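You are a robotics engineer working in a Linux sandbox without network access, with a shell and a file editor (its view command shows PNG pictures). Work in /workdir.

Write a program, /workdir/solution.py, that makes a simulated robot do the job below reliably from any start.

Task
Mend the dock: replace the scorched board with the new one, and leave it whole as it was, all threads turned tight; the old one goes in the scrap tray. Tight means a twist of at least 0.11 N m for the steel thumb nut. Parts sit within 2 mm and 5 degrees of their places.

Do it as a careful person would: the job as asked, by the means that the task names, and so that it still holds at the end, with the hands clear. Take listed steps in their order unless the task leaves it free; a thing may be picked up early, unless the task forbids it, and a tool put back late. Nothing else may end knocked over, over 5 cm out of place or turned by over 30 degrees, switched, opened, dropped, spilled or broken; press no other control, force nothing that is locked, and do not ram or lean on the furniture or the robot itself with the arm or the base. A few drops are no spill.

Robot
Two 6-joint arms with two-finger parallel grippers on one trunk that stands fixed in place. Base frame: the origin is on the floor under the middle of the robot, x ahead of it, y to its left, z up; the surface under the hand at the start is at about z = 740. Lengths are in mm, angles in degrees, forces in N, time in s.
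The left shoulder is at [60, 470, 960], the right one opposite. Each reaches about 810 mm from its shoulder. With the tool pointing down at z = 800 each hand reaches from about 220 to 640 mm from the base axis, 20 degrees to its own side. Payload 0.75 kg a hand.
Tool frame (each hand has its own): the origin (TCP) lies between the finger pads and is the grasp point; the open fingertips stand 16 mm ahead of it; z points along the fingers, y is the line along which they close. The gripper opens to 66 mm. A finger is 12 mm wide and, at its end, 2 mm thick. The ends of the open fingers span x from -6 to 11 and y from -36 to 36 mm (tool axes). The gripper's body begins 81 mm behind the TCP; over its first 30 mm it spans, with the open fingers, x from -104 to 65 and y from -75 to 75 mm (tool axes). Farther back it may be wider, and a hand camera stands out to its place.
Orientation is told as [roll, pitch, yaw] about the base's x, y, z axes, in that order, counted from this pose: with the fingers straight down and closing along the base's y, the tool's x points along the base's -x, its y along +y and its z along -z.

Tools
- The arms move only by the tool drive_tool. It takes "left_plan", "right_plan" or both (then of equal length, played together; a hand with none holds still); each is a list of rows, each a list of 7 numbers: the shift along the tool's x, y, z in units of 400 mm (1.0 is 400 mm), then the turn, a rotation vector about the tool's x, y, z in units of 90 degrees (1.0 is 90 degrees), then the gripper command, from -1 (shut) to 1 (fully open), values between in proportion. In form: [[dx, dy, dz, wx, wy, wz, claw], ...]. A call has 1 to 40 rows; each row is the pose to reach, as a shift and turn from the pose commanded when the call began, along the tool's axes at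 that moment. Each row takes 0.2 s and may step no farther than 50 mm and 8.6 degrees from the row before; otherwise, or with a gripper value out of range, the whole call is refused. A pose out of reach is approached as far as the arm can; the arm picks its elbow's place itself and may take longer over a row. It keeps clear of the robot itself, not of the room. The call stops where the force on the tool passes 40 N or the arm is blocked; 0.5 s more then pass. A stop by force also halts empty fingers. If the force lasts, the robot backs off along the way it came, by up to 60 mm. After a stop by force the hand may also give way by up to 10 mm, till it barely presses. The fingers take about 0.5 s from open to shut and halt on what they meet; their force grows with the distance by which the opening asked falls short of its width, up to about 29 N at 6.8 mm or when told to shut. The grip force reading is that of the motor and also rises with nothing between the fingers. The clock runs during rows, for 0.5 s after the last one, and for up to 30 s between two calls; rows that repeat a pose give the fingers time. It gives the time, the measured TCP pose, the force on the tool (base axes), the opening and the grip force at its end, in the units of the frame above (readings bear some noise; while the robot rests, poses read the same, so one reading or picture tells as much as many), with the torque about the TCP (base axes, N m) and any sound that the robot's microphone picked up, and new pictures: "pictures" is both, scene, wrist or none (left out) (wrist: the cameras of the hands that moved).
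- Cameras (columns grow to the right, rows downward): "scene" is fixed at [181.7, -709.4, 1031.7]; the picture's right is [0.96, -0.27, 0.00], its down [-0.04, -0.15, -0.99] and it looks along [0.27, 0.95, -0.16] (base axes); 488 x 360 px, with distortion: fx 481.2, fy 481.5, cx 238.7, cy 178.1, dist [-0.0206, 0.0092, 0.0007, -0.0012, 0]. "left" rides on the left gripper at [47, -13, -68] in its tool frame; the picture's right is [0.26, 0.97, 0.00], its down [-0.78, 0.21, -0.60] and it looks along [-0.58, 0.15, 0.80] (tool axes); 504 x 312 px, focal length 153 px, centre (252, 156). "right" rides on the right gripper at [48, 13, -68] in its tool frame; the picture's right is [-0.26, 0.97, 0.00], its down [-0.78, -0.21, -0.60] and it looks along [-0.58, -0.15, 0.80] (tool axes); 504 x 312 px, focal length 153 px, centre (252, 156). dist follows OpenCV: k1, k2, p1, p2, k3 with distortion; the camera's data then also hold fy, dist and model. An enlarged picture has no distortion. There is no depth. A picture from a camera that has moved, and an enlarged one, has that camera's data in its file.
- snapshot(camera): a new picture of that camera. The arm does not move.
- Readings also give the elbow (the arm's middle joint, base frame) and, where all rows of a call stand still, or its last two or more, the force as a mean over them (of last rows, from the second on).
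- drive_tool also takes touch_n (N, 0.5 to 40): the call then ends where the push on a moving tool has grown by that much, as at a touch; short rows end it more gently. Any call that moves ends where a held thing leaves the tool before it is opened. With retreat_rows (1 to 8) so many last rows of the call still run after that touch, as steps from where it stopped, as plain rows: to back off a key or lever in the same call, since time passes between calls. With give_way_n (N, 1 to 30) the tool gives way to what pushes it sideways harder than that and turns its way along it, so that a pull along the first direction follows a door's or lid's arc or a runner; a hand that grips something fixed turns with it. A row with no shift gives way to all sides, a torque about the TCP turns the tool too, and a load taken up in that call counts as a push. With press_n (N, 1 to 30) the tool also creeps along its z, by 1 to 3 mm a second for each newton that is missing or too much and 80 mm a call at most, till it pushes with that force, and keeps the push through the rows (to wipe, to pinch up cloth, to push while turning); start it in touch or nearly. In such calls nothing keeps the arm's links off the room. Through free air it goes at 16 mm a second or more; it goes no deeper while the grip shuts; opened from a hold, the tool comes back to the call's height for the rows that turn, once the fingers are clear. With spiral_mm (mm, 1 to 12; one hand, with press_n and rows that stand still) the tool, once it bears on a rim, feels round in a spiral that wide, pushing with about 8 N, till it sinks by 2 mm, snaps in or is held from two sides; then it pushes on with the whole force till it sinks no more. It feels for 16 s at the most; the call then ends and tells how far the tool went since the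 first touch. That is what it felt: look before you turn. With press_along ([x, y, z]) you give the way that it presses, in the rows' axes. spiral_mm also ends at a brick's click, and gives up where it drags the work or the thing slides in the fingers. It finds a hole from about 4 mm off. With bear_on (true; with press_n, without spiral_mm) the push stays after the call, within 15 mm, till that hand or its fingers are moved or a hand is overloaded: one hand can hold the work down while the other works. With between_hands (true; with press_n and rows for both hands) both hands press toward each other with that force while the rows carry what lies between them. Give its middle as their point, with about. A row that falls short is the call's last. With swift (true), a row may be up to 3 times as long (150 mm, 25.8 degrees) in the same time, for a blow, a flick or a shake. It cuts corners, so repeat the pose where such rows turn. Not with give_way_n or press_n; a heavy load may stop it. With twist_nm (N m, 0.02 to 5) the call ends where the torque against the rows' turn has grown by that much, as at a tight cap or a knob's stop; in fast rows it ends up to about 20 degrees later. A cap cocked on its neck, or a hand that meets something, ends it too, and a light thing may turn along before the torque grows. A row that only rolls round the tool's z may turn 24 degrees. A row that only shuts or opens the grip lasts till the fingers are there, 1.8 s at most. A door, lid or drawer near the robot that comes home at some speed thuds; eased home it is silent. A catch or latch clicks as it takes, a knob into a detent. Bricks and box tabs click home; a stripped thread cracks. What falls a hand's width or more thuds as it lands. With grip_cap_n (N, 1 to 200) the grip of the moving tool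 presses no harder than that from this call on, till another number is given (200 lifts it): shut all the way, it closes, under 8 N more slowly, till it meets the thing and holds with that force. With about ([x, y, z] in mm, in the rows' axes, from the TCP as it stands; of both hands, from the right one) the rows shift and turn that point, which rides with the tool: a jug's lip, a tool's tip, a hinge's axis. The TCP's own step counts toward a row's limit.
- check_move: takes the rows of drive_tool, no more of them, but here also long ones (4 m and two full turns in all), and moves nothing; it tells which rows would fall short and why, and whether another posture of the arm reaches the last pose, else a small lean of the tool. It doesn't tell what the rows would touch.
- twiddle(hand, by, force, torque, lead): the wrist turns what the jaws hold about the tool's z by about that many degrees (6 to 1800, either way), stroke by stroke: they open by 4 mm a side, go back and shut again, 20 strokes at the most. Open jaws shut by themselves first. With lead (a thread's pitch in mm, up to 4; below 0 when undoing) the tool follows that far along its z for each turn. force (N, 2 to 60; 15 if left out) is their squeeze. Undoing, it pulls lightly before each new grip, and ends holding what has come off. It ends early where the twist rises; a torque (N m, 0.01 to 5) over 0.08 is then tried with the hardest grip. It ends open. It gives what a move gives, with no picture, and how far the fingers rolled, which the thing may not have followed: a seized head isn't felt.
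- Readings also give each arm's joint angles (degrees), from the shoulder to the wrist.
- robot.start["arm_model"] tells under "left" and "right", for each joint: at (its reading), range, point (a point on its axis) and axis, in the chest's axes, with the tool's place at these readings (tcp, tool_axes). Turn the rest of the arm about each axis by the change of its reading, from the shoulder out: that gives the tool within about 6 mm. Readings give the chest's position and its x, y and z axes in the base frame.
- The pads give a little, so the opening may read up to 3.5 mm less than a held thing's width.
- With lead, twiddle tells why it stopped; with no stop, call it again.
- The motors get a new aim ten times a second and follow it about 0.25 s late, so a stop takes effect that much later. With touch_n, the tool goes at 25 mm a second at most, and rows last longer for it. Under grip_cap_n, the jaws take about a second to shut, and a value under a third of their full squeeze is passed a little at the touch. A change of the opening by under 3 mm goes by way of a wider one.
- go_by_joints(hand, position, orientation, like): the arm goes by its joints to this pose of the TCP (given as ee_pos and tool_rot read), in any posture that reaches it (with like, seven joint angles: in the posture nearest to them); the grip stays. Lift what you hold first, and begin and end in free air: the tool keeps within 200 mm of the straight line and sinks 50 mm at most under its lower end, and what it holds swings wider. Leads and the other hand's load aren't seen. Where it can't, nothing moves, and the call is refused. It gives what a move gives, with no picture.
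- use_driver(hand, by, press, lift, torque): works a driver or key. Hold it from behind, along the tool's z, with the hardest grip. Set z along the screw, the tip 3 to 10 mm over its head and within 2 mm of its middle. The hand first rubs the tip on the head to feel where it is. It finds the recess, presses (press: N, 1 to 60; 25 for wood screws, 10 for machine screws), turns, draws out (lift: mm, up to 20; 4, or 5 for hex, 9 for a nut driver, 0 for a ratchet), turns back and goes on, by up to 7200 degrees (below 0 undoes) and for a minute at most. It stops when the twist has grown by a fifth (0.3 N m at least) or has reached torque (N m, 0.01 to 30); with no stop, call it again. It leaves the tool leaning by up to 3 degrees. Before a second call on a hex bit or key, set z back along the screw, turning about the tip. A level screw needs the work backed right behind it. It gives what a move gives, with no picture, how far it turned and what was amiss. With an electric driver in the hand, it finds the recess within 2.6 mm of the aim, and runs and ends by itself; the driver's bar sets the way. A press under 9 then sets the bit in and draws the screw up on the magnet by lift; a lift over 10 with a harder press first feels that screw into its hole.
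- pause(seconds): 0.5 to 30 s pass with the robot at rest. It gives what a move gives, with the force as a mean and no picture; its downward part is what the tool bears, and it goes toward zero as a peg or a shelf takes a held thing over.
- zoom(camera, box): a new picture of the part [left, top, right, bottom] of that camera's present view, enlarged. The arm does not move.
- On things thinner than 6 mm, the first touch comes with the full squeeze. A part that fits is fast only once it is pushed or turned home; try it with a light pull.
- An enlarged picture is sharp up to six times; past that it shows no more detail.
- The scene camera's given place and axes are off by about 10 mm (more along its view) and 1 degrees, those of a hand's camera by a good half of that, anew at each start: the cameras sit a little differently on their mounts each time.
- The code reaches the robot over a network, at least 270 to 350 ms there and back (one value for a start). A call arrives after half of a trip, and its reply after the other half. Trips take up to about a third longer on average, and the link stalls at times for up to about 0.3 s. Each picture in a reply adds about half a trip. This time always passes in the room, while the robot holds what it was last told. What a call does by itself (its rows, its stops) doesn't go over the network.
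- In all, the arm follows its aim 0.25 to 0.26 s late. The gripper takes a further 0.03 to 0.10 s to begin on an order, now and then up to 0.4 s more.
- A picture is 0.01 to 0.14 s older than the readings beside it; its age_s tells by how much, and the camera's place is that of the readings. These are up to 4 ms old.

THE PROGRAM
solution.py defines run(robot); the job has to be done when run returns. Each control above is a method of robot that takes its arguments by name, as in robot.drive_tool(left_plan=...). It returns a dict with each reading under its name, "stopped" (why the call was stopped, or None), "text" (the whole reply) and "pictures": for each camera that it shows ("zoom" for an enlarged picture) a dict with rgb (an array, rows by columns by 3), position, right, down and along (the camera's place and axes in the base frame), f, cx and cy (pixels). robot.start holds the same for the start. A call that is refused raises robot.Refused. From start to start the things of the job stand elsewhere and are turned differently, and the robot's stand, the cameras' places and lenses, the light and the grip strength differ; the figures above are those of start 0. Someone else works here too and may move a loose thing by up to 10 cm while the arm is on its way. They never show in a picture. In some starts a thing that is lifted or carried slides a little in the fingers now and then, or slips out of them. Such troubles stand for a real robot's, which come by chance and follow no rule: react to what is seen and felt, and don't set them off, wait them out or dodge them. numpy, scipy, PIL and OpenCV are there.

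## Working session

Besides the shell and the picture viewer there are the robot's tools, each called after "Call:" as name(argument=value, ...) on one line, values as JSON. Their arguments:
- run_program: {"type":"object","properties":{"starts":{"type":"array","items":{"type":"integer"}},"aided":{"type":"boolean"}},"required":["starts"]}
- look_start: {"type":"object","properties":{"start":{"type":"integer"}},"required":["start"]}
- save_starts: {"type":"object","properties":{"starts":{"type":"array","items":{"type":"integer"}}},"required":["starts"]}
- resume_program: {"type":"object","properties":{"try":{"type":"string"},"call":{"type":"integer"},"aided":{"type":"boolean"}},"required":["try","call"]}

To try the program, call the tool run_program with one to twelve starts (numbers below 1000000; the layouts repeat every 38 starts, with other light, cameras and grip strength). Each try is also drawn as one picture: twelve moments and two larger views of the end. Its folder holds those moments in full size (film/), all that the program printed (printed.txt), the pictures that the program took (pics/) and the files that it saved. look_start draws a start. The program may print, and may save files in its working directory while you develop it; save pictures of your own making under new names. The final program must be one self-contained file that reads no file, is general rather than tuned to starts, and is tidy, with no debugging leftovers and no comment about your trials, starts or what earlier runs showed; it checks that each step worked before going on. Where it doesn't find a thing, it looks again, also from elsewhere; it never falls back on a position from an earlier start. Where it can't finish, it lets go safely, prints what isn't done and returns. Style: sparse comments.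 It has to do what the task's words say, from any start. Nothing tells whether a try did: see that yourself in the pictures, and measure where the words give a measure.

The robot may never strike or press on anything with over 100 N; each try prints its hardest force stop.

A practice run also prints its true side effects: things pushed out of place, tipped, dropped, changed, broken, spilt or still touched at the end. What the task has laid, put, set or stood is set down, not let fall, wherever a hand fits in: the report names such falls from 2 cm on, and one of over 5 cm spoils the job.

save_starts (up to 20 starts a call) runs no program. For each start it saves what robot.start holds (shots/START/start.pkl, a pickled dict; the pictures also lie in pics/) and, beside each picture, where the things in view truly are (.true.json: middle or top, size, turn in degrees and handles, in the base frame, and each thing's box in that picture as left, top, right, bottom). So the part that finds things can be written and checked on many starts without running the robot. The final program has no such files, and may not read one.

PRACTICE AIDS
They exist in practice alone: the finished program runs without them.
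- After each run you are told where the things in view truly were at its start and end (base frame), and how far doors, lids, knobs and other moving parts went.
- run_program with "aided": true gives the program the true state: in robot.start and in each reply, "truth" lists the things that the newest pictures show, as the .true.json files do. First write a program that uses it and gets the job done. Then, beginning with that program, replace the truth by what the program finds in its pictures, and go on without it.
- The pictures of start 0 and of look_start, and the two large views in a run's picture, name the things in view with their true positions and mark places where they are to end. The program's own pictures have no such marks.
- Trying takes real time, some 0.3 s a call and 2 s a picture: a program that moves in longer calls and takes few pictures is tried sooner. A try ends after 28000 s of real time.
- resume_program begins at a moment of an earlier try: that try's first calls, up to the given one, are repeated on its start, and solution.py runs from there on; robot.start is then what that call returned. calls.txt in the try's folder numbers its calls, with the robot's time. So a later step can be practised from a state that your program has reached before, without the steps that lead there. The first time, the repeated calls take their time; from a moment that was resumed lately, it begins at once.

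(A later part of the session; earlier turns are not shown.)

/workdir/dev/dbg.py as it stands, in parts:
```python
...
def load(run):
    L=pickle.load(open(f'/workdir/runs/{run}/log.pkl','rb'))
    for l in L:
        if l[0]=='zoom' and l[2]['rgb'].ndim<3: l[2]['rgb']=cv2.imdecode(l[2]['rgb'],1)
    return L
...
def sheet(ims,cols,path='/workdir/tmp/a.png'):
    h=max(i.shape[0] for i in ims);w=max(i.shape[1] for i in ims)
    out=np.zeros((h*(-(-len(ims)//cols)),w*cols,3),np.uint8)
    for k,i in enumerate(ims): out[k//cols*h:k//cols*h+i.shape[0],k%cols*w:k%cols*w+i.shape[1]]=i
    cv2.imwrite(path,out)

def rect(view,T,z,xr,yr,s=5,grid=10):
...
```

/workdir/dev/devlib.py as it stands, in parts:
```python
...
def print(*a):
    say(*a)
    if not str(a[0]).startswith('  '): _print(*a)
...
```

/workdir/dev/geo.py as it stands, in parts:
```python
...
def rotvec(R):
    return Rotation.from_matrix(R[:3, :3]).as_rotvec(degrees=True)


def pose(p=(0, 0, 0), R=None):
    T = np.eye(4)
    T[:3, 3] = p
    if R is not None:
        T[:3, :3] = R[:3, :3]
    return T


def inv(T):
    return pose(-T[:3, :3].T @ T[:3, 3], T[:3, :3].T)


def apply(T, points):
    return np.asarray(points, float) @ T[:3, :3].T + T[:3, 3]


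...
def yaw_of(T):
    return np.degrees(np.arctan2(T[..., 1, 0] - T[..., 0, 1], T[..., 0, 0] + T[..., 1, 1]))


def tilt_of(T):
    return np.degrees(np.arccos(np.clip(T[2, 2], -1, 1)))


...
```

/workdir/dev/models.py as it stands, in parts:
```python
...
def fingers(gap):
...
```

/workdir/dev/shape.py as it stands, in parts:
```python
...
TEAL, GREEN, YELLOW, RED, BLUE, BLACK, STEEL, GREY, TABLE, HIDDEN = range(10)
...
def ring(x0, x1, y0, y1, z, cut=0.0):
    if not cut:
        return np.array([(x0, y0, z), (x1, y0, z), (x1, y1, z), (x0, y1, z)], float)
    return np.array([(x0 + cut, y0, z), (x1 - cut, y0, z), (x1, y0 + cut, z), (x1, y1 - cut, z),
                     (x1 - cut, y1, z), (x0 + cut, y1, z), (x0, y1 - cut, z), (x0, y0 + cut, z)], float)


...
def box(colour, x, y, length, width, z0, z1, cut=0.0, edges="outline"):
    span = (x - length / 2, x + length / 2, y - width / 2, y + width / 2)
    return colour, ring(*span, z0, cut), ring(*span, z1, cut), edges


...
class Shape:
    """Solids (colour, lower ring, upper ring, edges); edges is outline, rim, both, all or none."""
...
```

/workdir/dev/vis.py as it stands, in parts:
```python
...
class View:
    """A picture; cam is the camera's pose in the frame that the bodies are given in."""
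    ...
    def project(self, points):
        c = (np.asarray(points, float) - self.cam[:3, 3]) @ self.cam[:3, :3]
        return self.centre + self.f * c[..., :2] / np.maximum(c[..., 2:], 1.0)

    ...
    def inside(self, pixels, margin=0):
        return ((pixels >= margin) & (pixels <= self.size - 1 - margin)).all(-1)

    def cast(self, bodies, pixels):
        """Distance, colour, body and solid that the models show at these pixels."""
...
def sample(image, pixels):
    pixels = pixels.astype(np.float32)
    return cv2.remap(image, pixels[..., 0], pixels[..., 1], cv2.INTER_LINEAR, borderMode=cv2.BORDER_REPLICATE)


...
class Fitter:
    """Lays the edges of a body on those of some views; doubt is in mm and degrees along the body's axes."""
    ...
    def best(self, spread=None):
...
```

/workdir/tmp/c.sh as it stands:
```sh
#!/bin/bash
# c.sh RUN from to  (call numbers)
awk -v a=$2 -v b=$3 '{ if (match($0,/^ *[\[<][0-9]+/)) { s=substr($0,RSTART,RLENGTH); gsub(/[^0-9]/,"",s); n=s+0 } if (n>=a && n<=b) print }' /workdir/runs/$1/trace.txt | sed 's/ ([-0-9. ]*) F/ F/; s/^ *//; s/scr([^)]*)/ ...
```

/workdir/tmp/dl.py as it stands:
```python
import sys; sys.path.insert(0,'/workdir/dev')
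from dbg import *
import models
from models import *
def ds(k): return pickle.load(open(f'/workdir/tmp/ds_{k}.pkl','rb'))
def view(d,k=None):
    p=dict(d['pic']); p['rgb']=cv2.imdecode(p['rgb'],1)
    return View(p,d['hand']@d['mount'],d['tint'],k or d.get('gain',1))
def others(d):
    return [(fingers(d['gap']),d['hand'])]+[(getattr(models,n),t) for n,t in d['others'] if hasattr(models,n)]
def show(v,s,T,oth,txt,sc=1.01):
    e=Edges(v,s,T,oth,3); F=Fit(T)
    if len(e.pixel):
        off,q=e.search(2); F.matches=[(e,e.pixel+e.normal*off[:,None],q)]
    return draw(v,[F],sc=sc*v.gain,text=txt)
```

View /workdir/tmp/a.png

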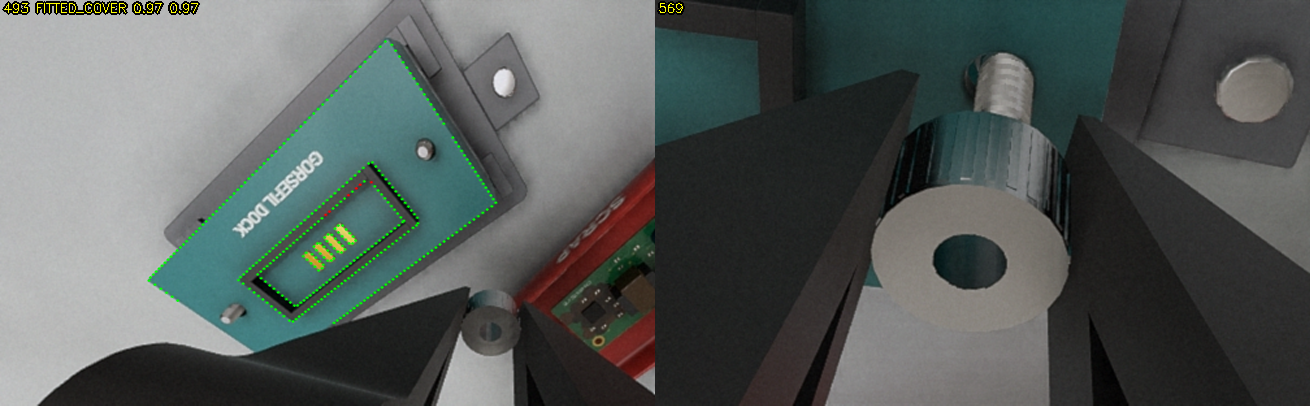

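```bash
cd /workdir; for r in runs/04[0-3]* runs/039*; do echo "== $r"; grep -A1 "STATE" $r/trace.txt | grep -o "STATE [0-9]* [0-9]*\|bas([^)]*)" | sed 's/STATE [0-9]* /S/; s/bas//' | tr '\n' ' '; echo; done; tmp/c.sh 043_start150 318 332
```

```text
== runs/040_start15
S1 (430 -5 766;-90,0) S2 (430 -5 766;-90,0) S3 (430 -5 766;-90,0) S4 (430 -5 766;-90,0) S5 (430 -6 766;-90,0) 
== runs/040_start19
S1 (530 95 766;-90,0) S2 (529 95 766;-90,0) S3 (530 96 766;-90,0) S4 (529 96 766;-90,0) S5 (530 95 766;-90,0) 
== runs/040_start35
S1 (480 45 766;-90,0) S2 (480 45 766;-90,0) S3 (480 45 766;-90,0) S4 (481 44 766;-90,0) S5 (481 44 766;-90,0) S6 (481 45 766;-90,0) S6 (481 45 766;-90,0) S7 (480 45 766;-90,0) S8 (480 45 766;-91,0) S9 (480 45 766;-90,0) 
== runs/040_start9
S1 (480 -55 766;-90,0) S2 (480 -56 766;-90,0) S3 (480 -55 766;-90,0) S4 (479 -55 766;-90,0) S5 (479 -55 766;-90,0) S6 (480 -54 766;-90,0) S7 (480 -55 766;-90,0) S8 (480 -55 766;-90,0) S9 (480 -55 766;-90,0) 
== runs/041_start36

== runs/042_start36

== runs/043_start119
S1 (480 95 766;-90,0) S2 (480 95 766;-90,0) S3 (480 96 766;-90,0) S4 (480 96 766;-90,0) S5 (480 96 766;-90,0) S6 (480 96 766;-90,0) S7 (481 96 766;-90,0) S8 (481 96 766;-90,0) S9 (480 95 766;-91,0) S10 (480 95 766;-91,0) 
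== runs/043_start129
S1 (430 -5 766;-90,0) S2 (430 -5 766;-90,0) S3 (431 -6 766;-90,0) S4 (430 -5 766;-90,0) S5 (430 -5 766;-90,0) S6 (430 -6 766;-90,0) S7 (430 -5 766;-90,0) S8 (430 -5 766;-90,0) S9 (430 -5 766;-91,0) S9 (430 -5 766;-91,0) S9 (430 -5 766;-91,0) S9 (430 -5 766;-91,0) S10 (430 -5 766;-91,0) 
== runs/043_start133
S1 (530 95 766;-90,0) S2 (530 95 766;-90,0) S3 (529 95 766;-90,0) S4 (530 95 766;-90,0) S5 (529 95 766;-90,0) S6 (529 95 766;-90,0) S7 (529 95 766;-90,0) S8 (530 95 766;-90,0) S9 (530 95 766;-91,0) S9 (529 91 771;-91,4) S9 (460 237 806;152,116) 
== runs/043_start140
S1 (380 45 766;-90,0) S2 (380 45 766;-90,0) S3 (379 45 766;-90,0) S3 (379 46 766;-90,0) S3 (380 45 766;-90,0) S3 (380 45 766;-90,0) S3 (380 46 766;-90,0) S3 (380 45 766;-90,0) S3 (380 45 766;-90,0) S3 (380 45 766;-90,0) S3 (379 47 771;-91,4) 
== runs/043_start148
S1 (480 45 766;-90,0) S2 (480 45 766;-90,0) S3 (480 45 766;-90,0) S4 (480 45 766;-90,0) S5 (480 45 766;-90,0) S5 (480 45 766;-90,0) 
== runs/043_start150
S1 (330 95 766;-90,0) S2 (330 95 766;-90,0) S3 (329 96 766;-90,0) S4 (330 95 766;-90,0) S5 (329 94 769;-89,2) S6 (328 95 769;-89,2) S7 (328 94 769;-89,2) S8 (330 95 768;-89,4) S8 (331 95 768;-89,4) S9 (330 95 766;-91,0) S10 (330 95 766;-91,0) 
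== runs/039_start19
S1 (530 95 766;-90,0) S0 (530 95 766;-90,0) S0 (530 95 766;-90,0) S0 (530 95 766;-90,0) S0 (530 95 766;-90,0) S0 (530 95 766;-91,0) 
== runs/039_start9
S1 (480 -55 766;-90,0) S0 (480 -55 766;-90,0) S0 (480 -55 766;-91,0) 
[318] 505.9 r (327.7 105.9 780.5) e(0.1 0.4 -0.9) F(1.0 2.5 2.2) Tz 0.03 q7 -29.9 gap 66.0
[319] 507.5 r (327.5 105.6 773.9) e(-0.1 0.1 1.5) F(0.7 1.0 2.8) Tz 0.03 q7 -30.1 gap 66.0
[320] 508.8 r (327.5 105.6 769.1) e(-0.1 0.2 0.7) F(1.0 2.0 2.7) Tz 0.0 q7 -30.5 gap 66.0
[321] 510.5 r (327.1 104.8 766.5) e(-0.5 -0.7 -1.9) F(2.6 1.2 4.5) Tz 0.06 q7 -30.5 gap 55.2
[322] 511.6 r (327.1 104.7 766.6) e(-0.1 0.1 -1.8) F(1.3 2.9 -0.2) Tz 0.03 q7 -30.4 gap 55.2
[323] 514.5 r (325.5 103.6 818.7) e(-1.7 -1.0 -4.1) F(0.2 0.8 -4.1) Tz -0.02 q7 -29.5 gap 55.2
<324> COVER 0.98 0.79 at (325.9 99.5 804.6) -90.5 tilt 0.5 moved (-0.1 0.2 0.3) (-0.0 0.2 0.1)
plan cover right cost 1.7 lean 16 [ 294. -272.  740.] -90 True
[325] 519.9 r (395.5 -267.1 822.0) e(1.5 1.1 -0.2) F(5.8 2.9 -2.1) Tz 0.04 q7 -83.4 gap 55.2
bare 28 0
[327] 522.4 r (295.3 -267.6 822.0) e(1.3 0.6 -0.2) F(4.4 2.6 -2.6) Tz 0.05 q7 -79.6 gap 55.2
[328] 524.9 r (295.8 -266.2 781.1) e(1.8 2.0 0.9) F(0.6 0.9 3.2) Tz 0.09 q7 -89.5 gap 55.2
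<329> COVER 1.00 0.98 at (296.3 -270.4 766.5) -89.5 tilt 0.4 moved (-0.0 -0.1 -0.0) (-0.0 0.0 0.0)
[330] 526.9 r (295.1 -266.7 775.7) e(1.1 1.4 1.5) F(0.7 0.4 2.4) Tz 0.08 q7 -90.4 gap 55.2
[331] 528.5 r (294.1 -267.7 764.1) e(0.1 0.4 -0.1) F(0.3 0.2 2.1) Tz 0.06 q7 -93.3 gap 55.2
[332] 529.9 r (294.2 -267.5 761.8) e(0.2 0.6 -0.4) F(1.2 0.2 2.7) Tz 0.08 q7 -94.1 gap 55.2
```

```bash
cd /workdir/tmp; cat > v8.py <<'E'
from dl import *
import glob,os
for r in sorted(glob.glob('/workdir/runs/04[03]_*')):
    L=pickle.load(open(r+'/log.pkl','rb')); out=[]
    for i,l in enumerate(L):
        if l[0]!='zoom' or i<40: continue
        for f in l[3]['fits'][:1]:
            if f['shape'] in('BASE','FITTED_COVER') and f['doubt'][0]==12 and f['doubt'][2]==6:
                out.append('%d%s%s(%s %.1f°%.1f)'%(i+1,l[1][0],f['shape'][0],' '.join('%.1f'%v for v in (f['found']-f['T'])[:3,3]),tilt_of(f['found']),yaw_of(f['found']@inv(f['T']))))
    print(os.path.basename(r),*out[:10])
E
python3 v8.py; grep -n "BASE" ../runs/043_start150/trace.txt | head -5
```

```text
040_start15 46rF(0.2 -0.9 -2.0 1.1°-0.4) 174lF(-6.2 -0.5 -1.3 0.5°-0.2) 314rF(6.5 -3.3 0.8 0.4°-0.2) 349lB(0.9 -1.6 1.9 1.1°0.4)
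040_start19 45lF(2.2 0.2 -0.6 0.2°-0.2) 182lF(-3.4 0.2 0.3 0.7°-0.2) 317lF(0.9 0.9 -0.1 0.7°-0.3) 351lB(0.0 -0.2 -0.4 0.5°-0.4)
040_start35 43lF(0.2 -1.1 -0.2 0.3°-0.0) 179lF(-1.6 2.6 -3.9 1.0°0.1) 310lF(4.4 4.9 1.3 0.9°1.1) 342lB(-1.6 -4.9 -0.3 0.9°-1.0) 398lB(-1.1 -3.8 -0.0 0.3°0.3) 420lB(2.5 4.0 -0.5 0.6°0.4) 465lB(-1.2 -1.7 -0.1 0.5°-0.2)
040_start9 46rF(1.9 0.5 -0.3 0.7°0.1) 173rF(-2.3 -0.4 -0.3 0.2°-0.6) 304rF(2.2 -1.1 -0.2 0.6°0.1) 339lB(-7.0 1.9 -8.4 0.7°-1.2) 428rB(5.6 -2.1 0.6 0.7°0.8) 452rB(0.1 -0.9 0.5 0.4°0.0)
043_start119 51lF(0.8 -1.2 -0.6 0.3°-0.4) 184lF(-2.7 1.6 -0.7 0.4°-0.3) 320lF(2.7 0.1 1.1 0.2°-0.2) 354lB(-0.4 -0.7 -0.5 0.4°-0.5) 440lB(-0.5 -1.1 0.1 0.3°0.3) 462lB(-0.9 -0.5 -1.2 0.3°-0.5)
043_start129 51rF(-0.5 -2.2 -2.3 1.2°-0.5) 202lF(-5.2 -0.2 -0.8 0.5°-0.1) 338rF(5.2 -5.2 0.4 0.3°-0.1) 377lB(1.9 -0.9 1.0 1.1°0.7) 474rB(3.6 3.6 -0.4 0.3°-1.1) 499rB(3.3 -1.3 0.4 0.3°0.1) 755rF(-0.7 2.4 -2.7 0.2°-0.3)
043_start133 51lF(1.9 0.3 -0.6 0.4°-0.2) 189lF(-2.8 0.5 -0.1 1.5°-0.4) 324lF(-1.7 -2.2 1.5 0.7°0.0) 357lB(-0.5 -0.3 -0.6 0.5°-0.4) 448lB(-0.9 -3.4 -0.8 0.4°0.1) 505lB(-1.8 -0.5 -0.3 0.5°-0.0)
043_start140 51lF(-0.7 -0.2 0.2 0.2°-0.1) 184lF(-0.4 1.4 -0.2 0.1°-0.4) 404lF(0.8 -3.2 -3.2 0.2°-0.1) 607lF(0.4 -3.1 -3.1 0.3°0.0) 780lF(0.9 -2.9 -2.8 0.3°0.1) 976lF(0.9 -2.8 -2.9 0.3°0.0) 1171lF(0.7 -3.1 -3.0 0.3°-0.1) 1388lF(0.6 -3.0 -3.8 0.3°-0.1) 1594lF(0.6 -3.2 -3.5 0.2°-0.1)
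043_start148 49rF(0.1 -1.2 -1.5 0.3°0.1) 187lF(1.7 2.0 0.8 0.4°0.2) 318lF(0.7 1.3 -0.2 0.5°0.0) 351lB(0.5 -3.8 0.6 0.3°-0.6)
043_start150 53lF(1.8 -0.1 -0.4 0.3°-0.2) 182lF(-4.6 0.3 1.1 0.2°-0.1) 311rF(5.3 -1.2 -1.2 0.9°0.2) 347lB(-2.1 -0.1 2.0 1.9°0.3) 402rB(0.6 0.7 2.2 2.0°0.0) 433rB(0.5 -2.0 -0.2 0.0°0.1)
401:    <347> BASE 0.87 0.84 at (325.5 100.6 754.0) -90.4 tilt 1.9 moved (-2.1 -0.1 2.0) (1.8 -0.7 0.3)
404:    <350> BASE 0.82 0.66 at (326.0 99.6 751.5) -90.3 tilt 0.1 moved (1.6 1.4 -0.5) (0.1 -0.0 0.1)
415:    <361> BASE 0.81 0.67 at (325.3 100.4 751.7) -90.2 tilt 0.1 moved (-0.7 0.8 -0.3) (-0.1 -0.0 0.1)
416:    <361> BASE 0.83 0.66 at (325.1 100.3 751.5) -90.3 tilt 1.3 moved (-0.0 0.7 -3.3) (0.0 4.5 0.0)
420:    <363> BASE 0.83 0.73 at (325.3 100.1 751.9) -90.1 tilt 0.1 moved (-0.7 0.5 -0.1) (-0.1 -0.1 0.2)
```

```bash
cd /workdir/tmp; cat > v9.py <<'E'
from dl import *
ims=[]
for r,i in (('043_start150',347),('043_start150',402),('043_start129',377),('043_start148',351),('040_start35',342),('043_start148',187)):
    L=pickle.load(open(f'/workdir/runs/{r}/log.pkl','rb')); l=L[i-1]; p=dict(l[2]); p['rgb']=cv2.imdecode(p['rgb'],1)
    v=View(p,l[4]@l[3]['mount'],l[3]['tint']); T=l[3]['fits'][0]['found']
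    ims.append(rect(v,T,-7,(-105,105),(-52,52),s=4))
sheet(ims,2)
E
python3 v9.py
```

```text
(no output)
```

View /workdir/tmp/a.png

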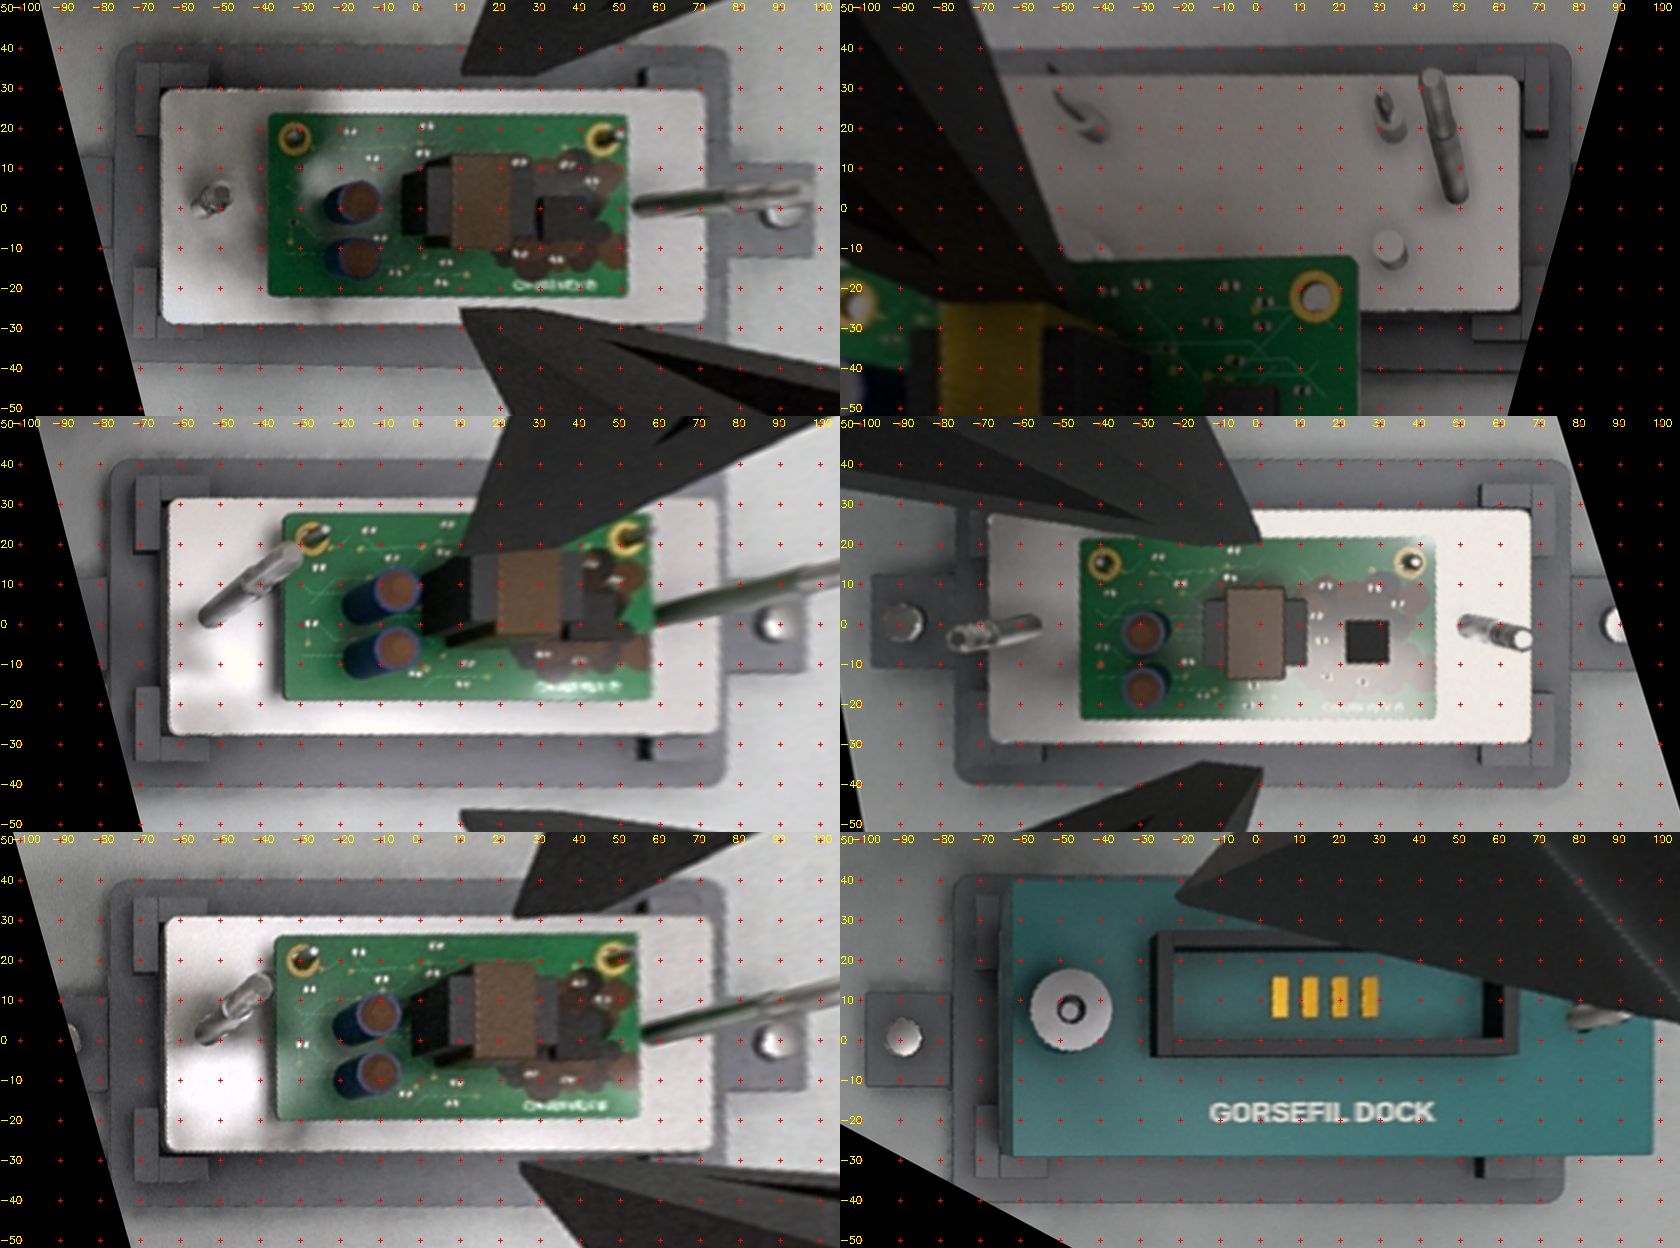

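```bash
cd /workdir/tmp; cat > v10.py <<'E'
from dl import *
import glob,os
H=Shape([box(GREY, 0, 0, 154, 82, -12, -7, 2.5),box(GREY,0,0,196,24,-12,-9)])
ims=[]
for r in sorted(glob.glob('/workdir/runs/04[034]_*')):
    L=pickle.load(open(r+'/log.pkl','rb')); out=[]
    for i,l in enumerate(L[:700]):
        if l[0]!='zoom' or i<40: continue
        for f in l[3]['fits'][:1]:
            if f['shape'] in('BASE','FITTED_COVER') and f['doubt'][0]==12 and f['doubt'][2]==6:
                p=dict(l[2]); p['rgb']=cv2.imdecode(p['rgb'],1); v=View(p,l[4]@l[3]['mount'],l[3]['tint'])
                dock=Shape([box(HIDDEN,0,0,132,58,-6.9,0 if f['shape']=='BASE' else 28)])
                oth=[(fingers(l[3]['gap']),l[4]),(dock,f['found'])]+[(getattr(models,n),t) for n,t in f['others'] if hasattr(models,n) and n!='BASE']
                F=Fitter([v],[H],f['found']@pose(-1.5*Z),oth,(2,2,3,4,2.5,1.5)).best(); d=inv(F.T)@f['found']
                out.append('%d%s %.2f(%s|%s)'%(i+1,f['shape'][0],F.merit,' '.join('%.1f'%v for v in d[:3,3]),' '.join('%.1f'%v for v in rotvec(d))))
                if f['shape']=='BASE': ims.append(show(v,H,F.T,oth,out[-1]))
    print(os.path.basename(r),*out[:10],sep='\n   ')
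sheet(ims[::3][:9],3)
E
python3 v10.py | paste - - -
```

```text
040_start15	   46F 0.88(-0.4 -0.1 0.1|-0.2 1.0 0.2)	   174F 0.91(0.3 0.3 -0.4|1.7 -1.0 0.1)
   314F 0.98(0.9 0.8 0.6|-0.2 -0.1 0.3)	   349B 0.88(2.1 0.4 -0.9|0.3 -0.1 0.1)	040_start19
   45F 0.88(0.5 -0.1 -0.8|0.5 -0.3 -0.1)	   182F 0.79(0.2 -0.6 0.0|0.8 -0.6 -0.2)	   317F 0.84(1.5 -0.9 -0.5|0.2 0.1 -0.1)
   351B 0.90(1.2 -0.6 -1.1|1.1 0.6 -0.1)	040_start35	   43F 0.86(0.7 -0.2 -0.6|0.5 -0.0 0.1)
   179F 0.83(0.3 -0.3 0.1|-0.0 -0.2 0.4)	   310F 1.00(-0.2 0.1 0.1|-0.6 -0.0 0.2)	   342B 0.71(0.0 0.5 -0.8|1.1 -0.2 -0.1)
   398B 0.81(0.3 -0.4 0.8|0.4 -0.1 -0.1)	   420B 0.87(1.7 0.6 -0.9|0.9 -0.1 -0.2)	   465B 0.91(1.5 0.6 -0.6|0.4 0.2 -0.1)
040_start9	   46F 0.83(0.1 0.2 0.6|0.1 0.1 0.1)	   173F 0.86(-0.2 -0.4 -0.8|0.1 -0.2 -0.3)
   304F 0.97(1.2 -1.0 0.6|-0.1 0.1 0.1)	   339B 0.97(0.7 -0.2 -0.5|-0.4 0.2 -0.1)	   428B 0.94(-0.4 -1.0 -0.1|1.0 -0.0 -0.1)
   452B 0.95(-0.4 -0.3 0.2|0.1 0.0 0.0)	043_start119	   51F 0.80(0.5 -0.1 -0.8|0.3 -0.3 -0.1)
   184F 0.79(-0.2 -0.7 0.3|-0.3 0.2 0.0)	   320F 0.76(-0.0 -0.4 0.6|-0.6 0.2 0.6)	   354B 0.83(-0.2 0.0 -0.1|-0.4 0.2 0.2)
   440B 0.87(-0.1 -0.3 0.2|0.6 -0.0 0.0)	   462B 0.77(-0.2 0.7 -0.4|-0.0 -0.2 -0.1)	043_start129
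   51F 0.89(-0.4 -0.2 -1.7|0.7 -0.2 -0.1)	   202F 0.77(0.3 0.4 0.2|0.8 -0.5 -0.0)	   338F 0.96(-0.1 -0.2 0.9|0.0 0.0 0.1)
   377B 0.93(-0.4 0.1 0.0|-1.3 0.3 0.1)	   474B 0.66(0.0 0.7 0.6|0.5 0.0 -0.2)	   499B 0.96(0.4 0.5 0.2|0.2 0.0 -0.2)
043_start133	   51F 0.88(0.4 -0.0 -0.9|0.4 -0.2 -0.1)	   189F 0.74(0.7 -0.3 -0.3|1.2 -0.1 -0.4)
   324F 0.77(0.6 -0.7 0.7|-0.3 0.1 0.3)	   357B 0.90(1.3 -0.3 -0.7|-0.2 0.3 -0.1)	   448B 0.87(0.6 -1.1 0.2|0.8 -0.1 -0.1)
   505B 0.87(1.2 -0.5 -0.5|0.2 0.1 -0.1)	043_start140	   51F 1.00(-0.1 -0.0 0.1|-0.4 -0.2 0.1)
   184F 0.87(0.1 -0.7 -0.5|0.4 -0.3 -0.0)	   404F 0.98(-0.3 -0.4 -0.5|0.5 -0.0 0.3)	   607F 1.00(-0.4 -0.2 -0.5|0.4 -0.1 0.3)
043_start148	   49F 0.73(0.2 -0.5 0.6|0.5 0.3 -0.1)	   187F 0.96(0.8 -0.2 -0.6|0.2 -0.7 0.1)
   318F 0.88(-0.1 -0.3 0.6|-0.6 0.0 0.5)	   351B 0.86(-0.0 -0.4 -0.2|0.1 0.7 0.1)	043_start150
   53F 0.87(-0.0 0.1 -0.0|-2.1 0.6 0.1)	   182F 0.78(-0.4 -0.5 0.3|-0.1 0.0 -0.1)	   311F 1.00(1.1 -0.4 1.2|0.1 -0.1 0.6)
   347B 0.81(0.3 -0.9 1.5|0.5 1.4 0.8)	   402B 0.96(-0.6 -0.9 1.1|0.5 0.9 0.1)	   433B 0.91(0.1 -1.5 2.0|0.5 1.9 1.0)
044_start150	   493F 0.83(1.0 0.5 1.6|-1.0 -0.9 0.9)	   512F 0.79(0.6 0.3 1.8|-1.3 -0.6 1.0)
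   532F 0.84(-0.3 -4.3 -1.2|-1.6 -1.4 0.6)	   554F 0.78(0.9 -4.4 0.0|-1.1 -0.3 0.9)	
```

View /workdir/tmp/a.png

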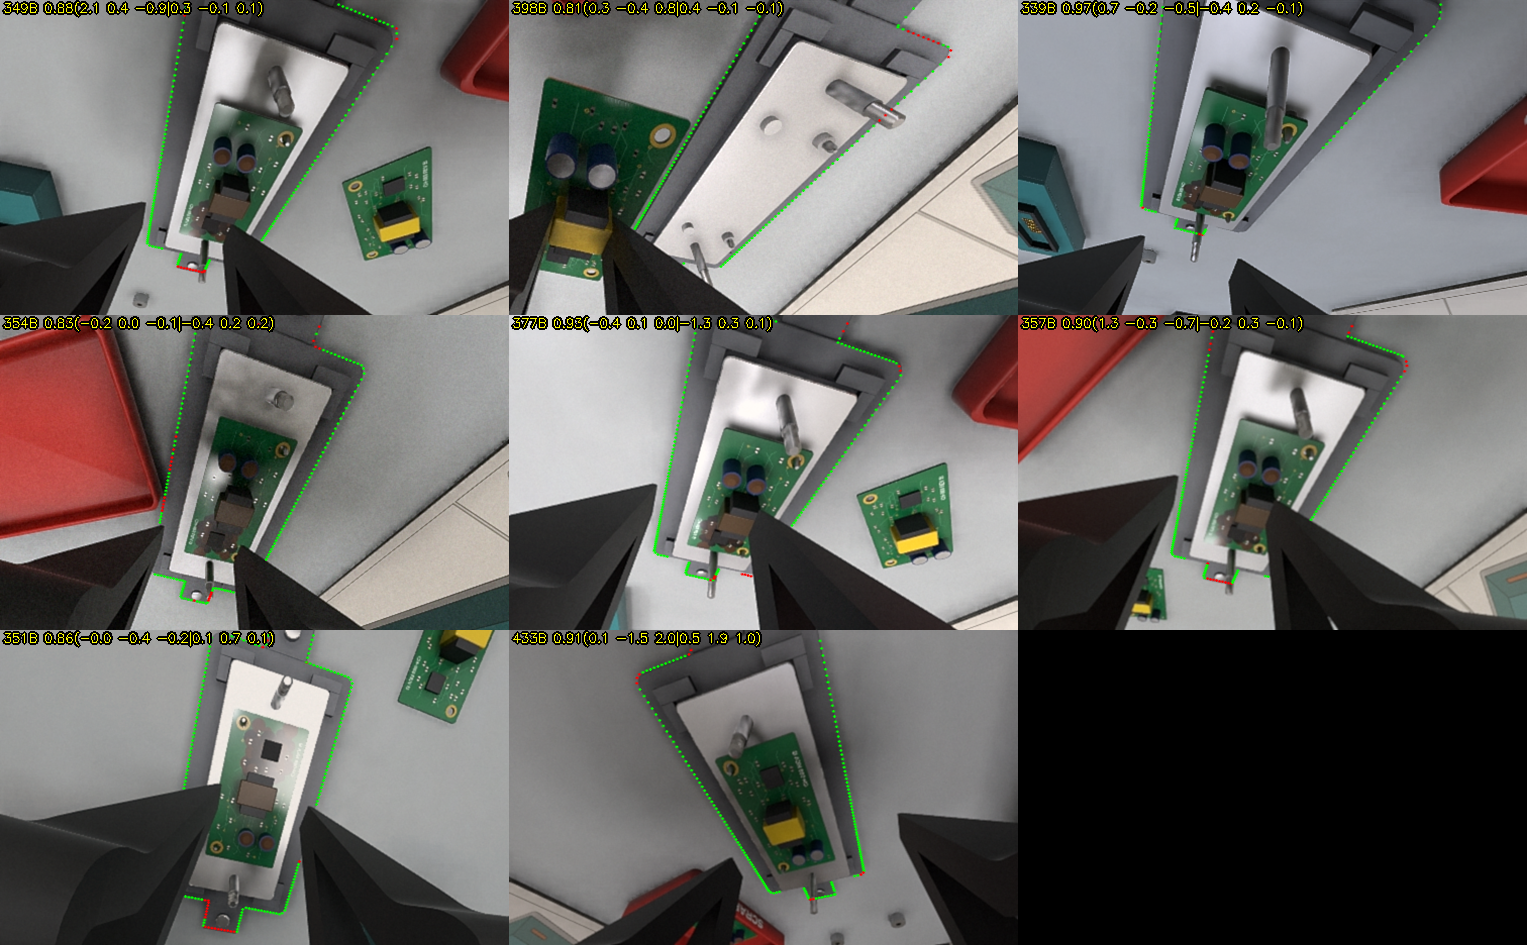

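```bash
cd /workdir/tmp; cat > v11.py <<'E'
from dl import *
for n in ('NEW_BOARD','OLD_BOARD'):
    R=[]
    for k,d in ds(n).items():
        if d['score']<0.65: continue
        v=view(d); px=v.project(apply(d['found'], ring(-4, -1, -6, 6, 15)[[0,1,2,3]].tolist()+ring(1,4,-6,6,15).tolist()))
        ok=np.isinf(v.cast([(fingers(d['gap']),d['hand'])],px)[0])&v.inside(px)
        if ok.sum()<4: continue
        rgb=sample(v.rgb,px[ok][None])[0].mean(0)
        R.append((sample(v.colour[YELLOW],px[ok][None]).mean(),sample(v.warmth,px[ok][None]).mean(),(rgb[1]-rgb[2])/(rgb[0]+10),(rgb[1]-rgb[2])/(rgb[0]-rgb[2]),*rgb))
    R=np.array(R); print(n,len(R)); print(np.percentile(R,[0,5,50,95,100],axis=0))
E
python3 v11.py
```

```text
NEW_BOARD 133
[[  1.     0.55   0.35   0.71  45.6   35.2    6.18]
 [  1.     0.7    0.42   0.72  67.47  54.67  14.02]
 [  1.     0.87   0.51   0.75  94.4   78.27  22.6 ]
 [  1.     1.18   0.59   0.77 168.74 138.81  42.95]
 [  1.     1.3    0.62   0.79 246.58 203.64  53.63]]
OLD_BOARD 36
[[  0.07   0.1    0.06   0.37  20.47  14.12   7.96]
 [  0.11   0.15   0.07   0.39  24.48  18.83  12.76]
 [  0.46   0.24   0.13   0.46  51.6   44.53  35.94]
 [  0.81   0.34   0.21   0.53  84.49  81.76  68.37]
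 [  0.94   0.44   0.25   1.69 105.62  94.33  87.79]]
```

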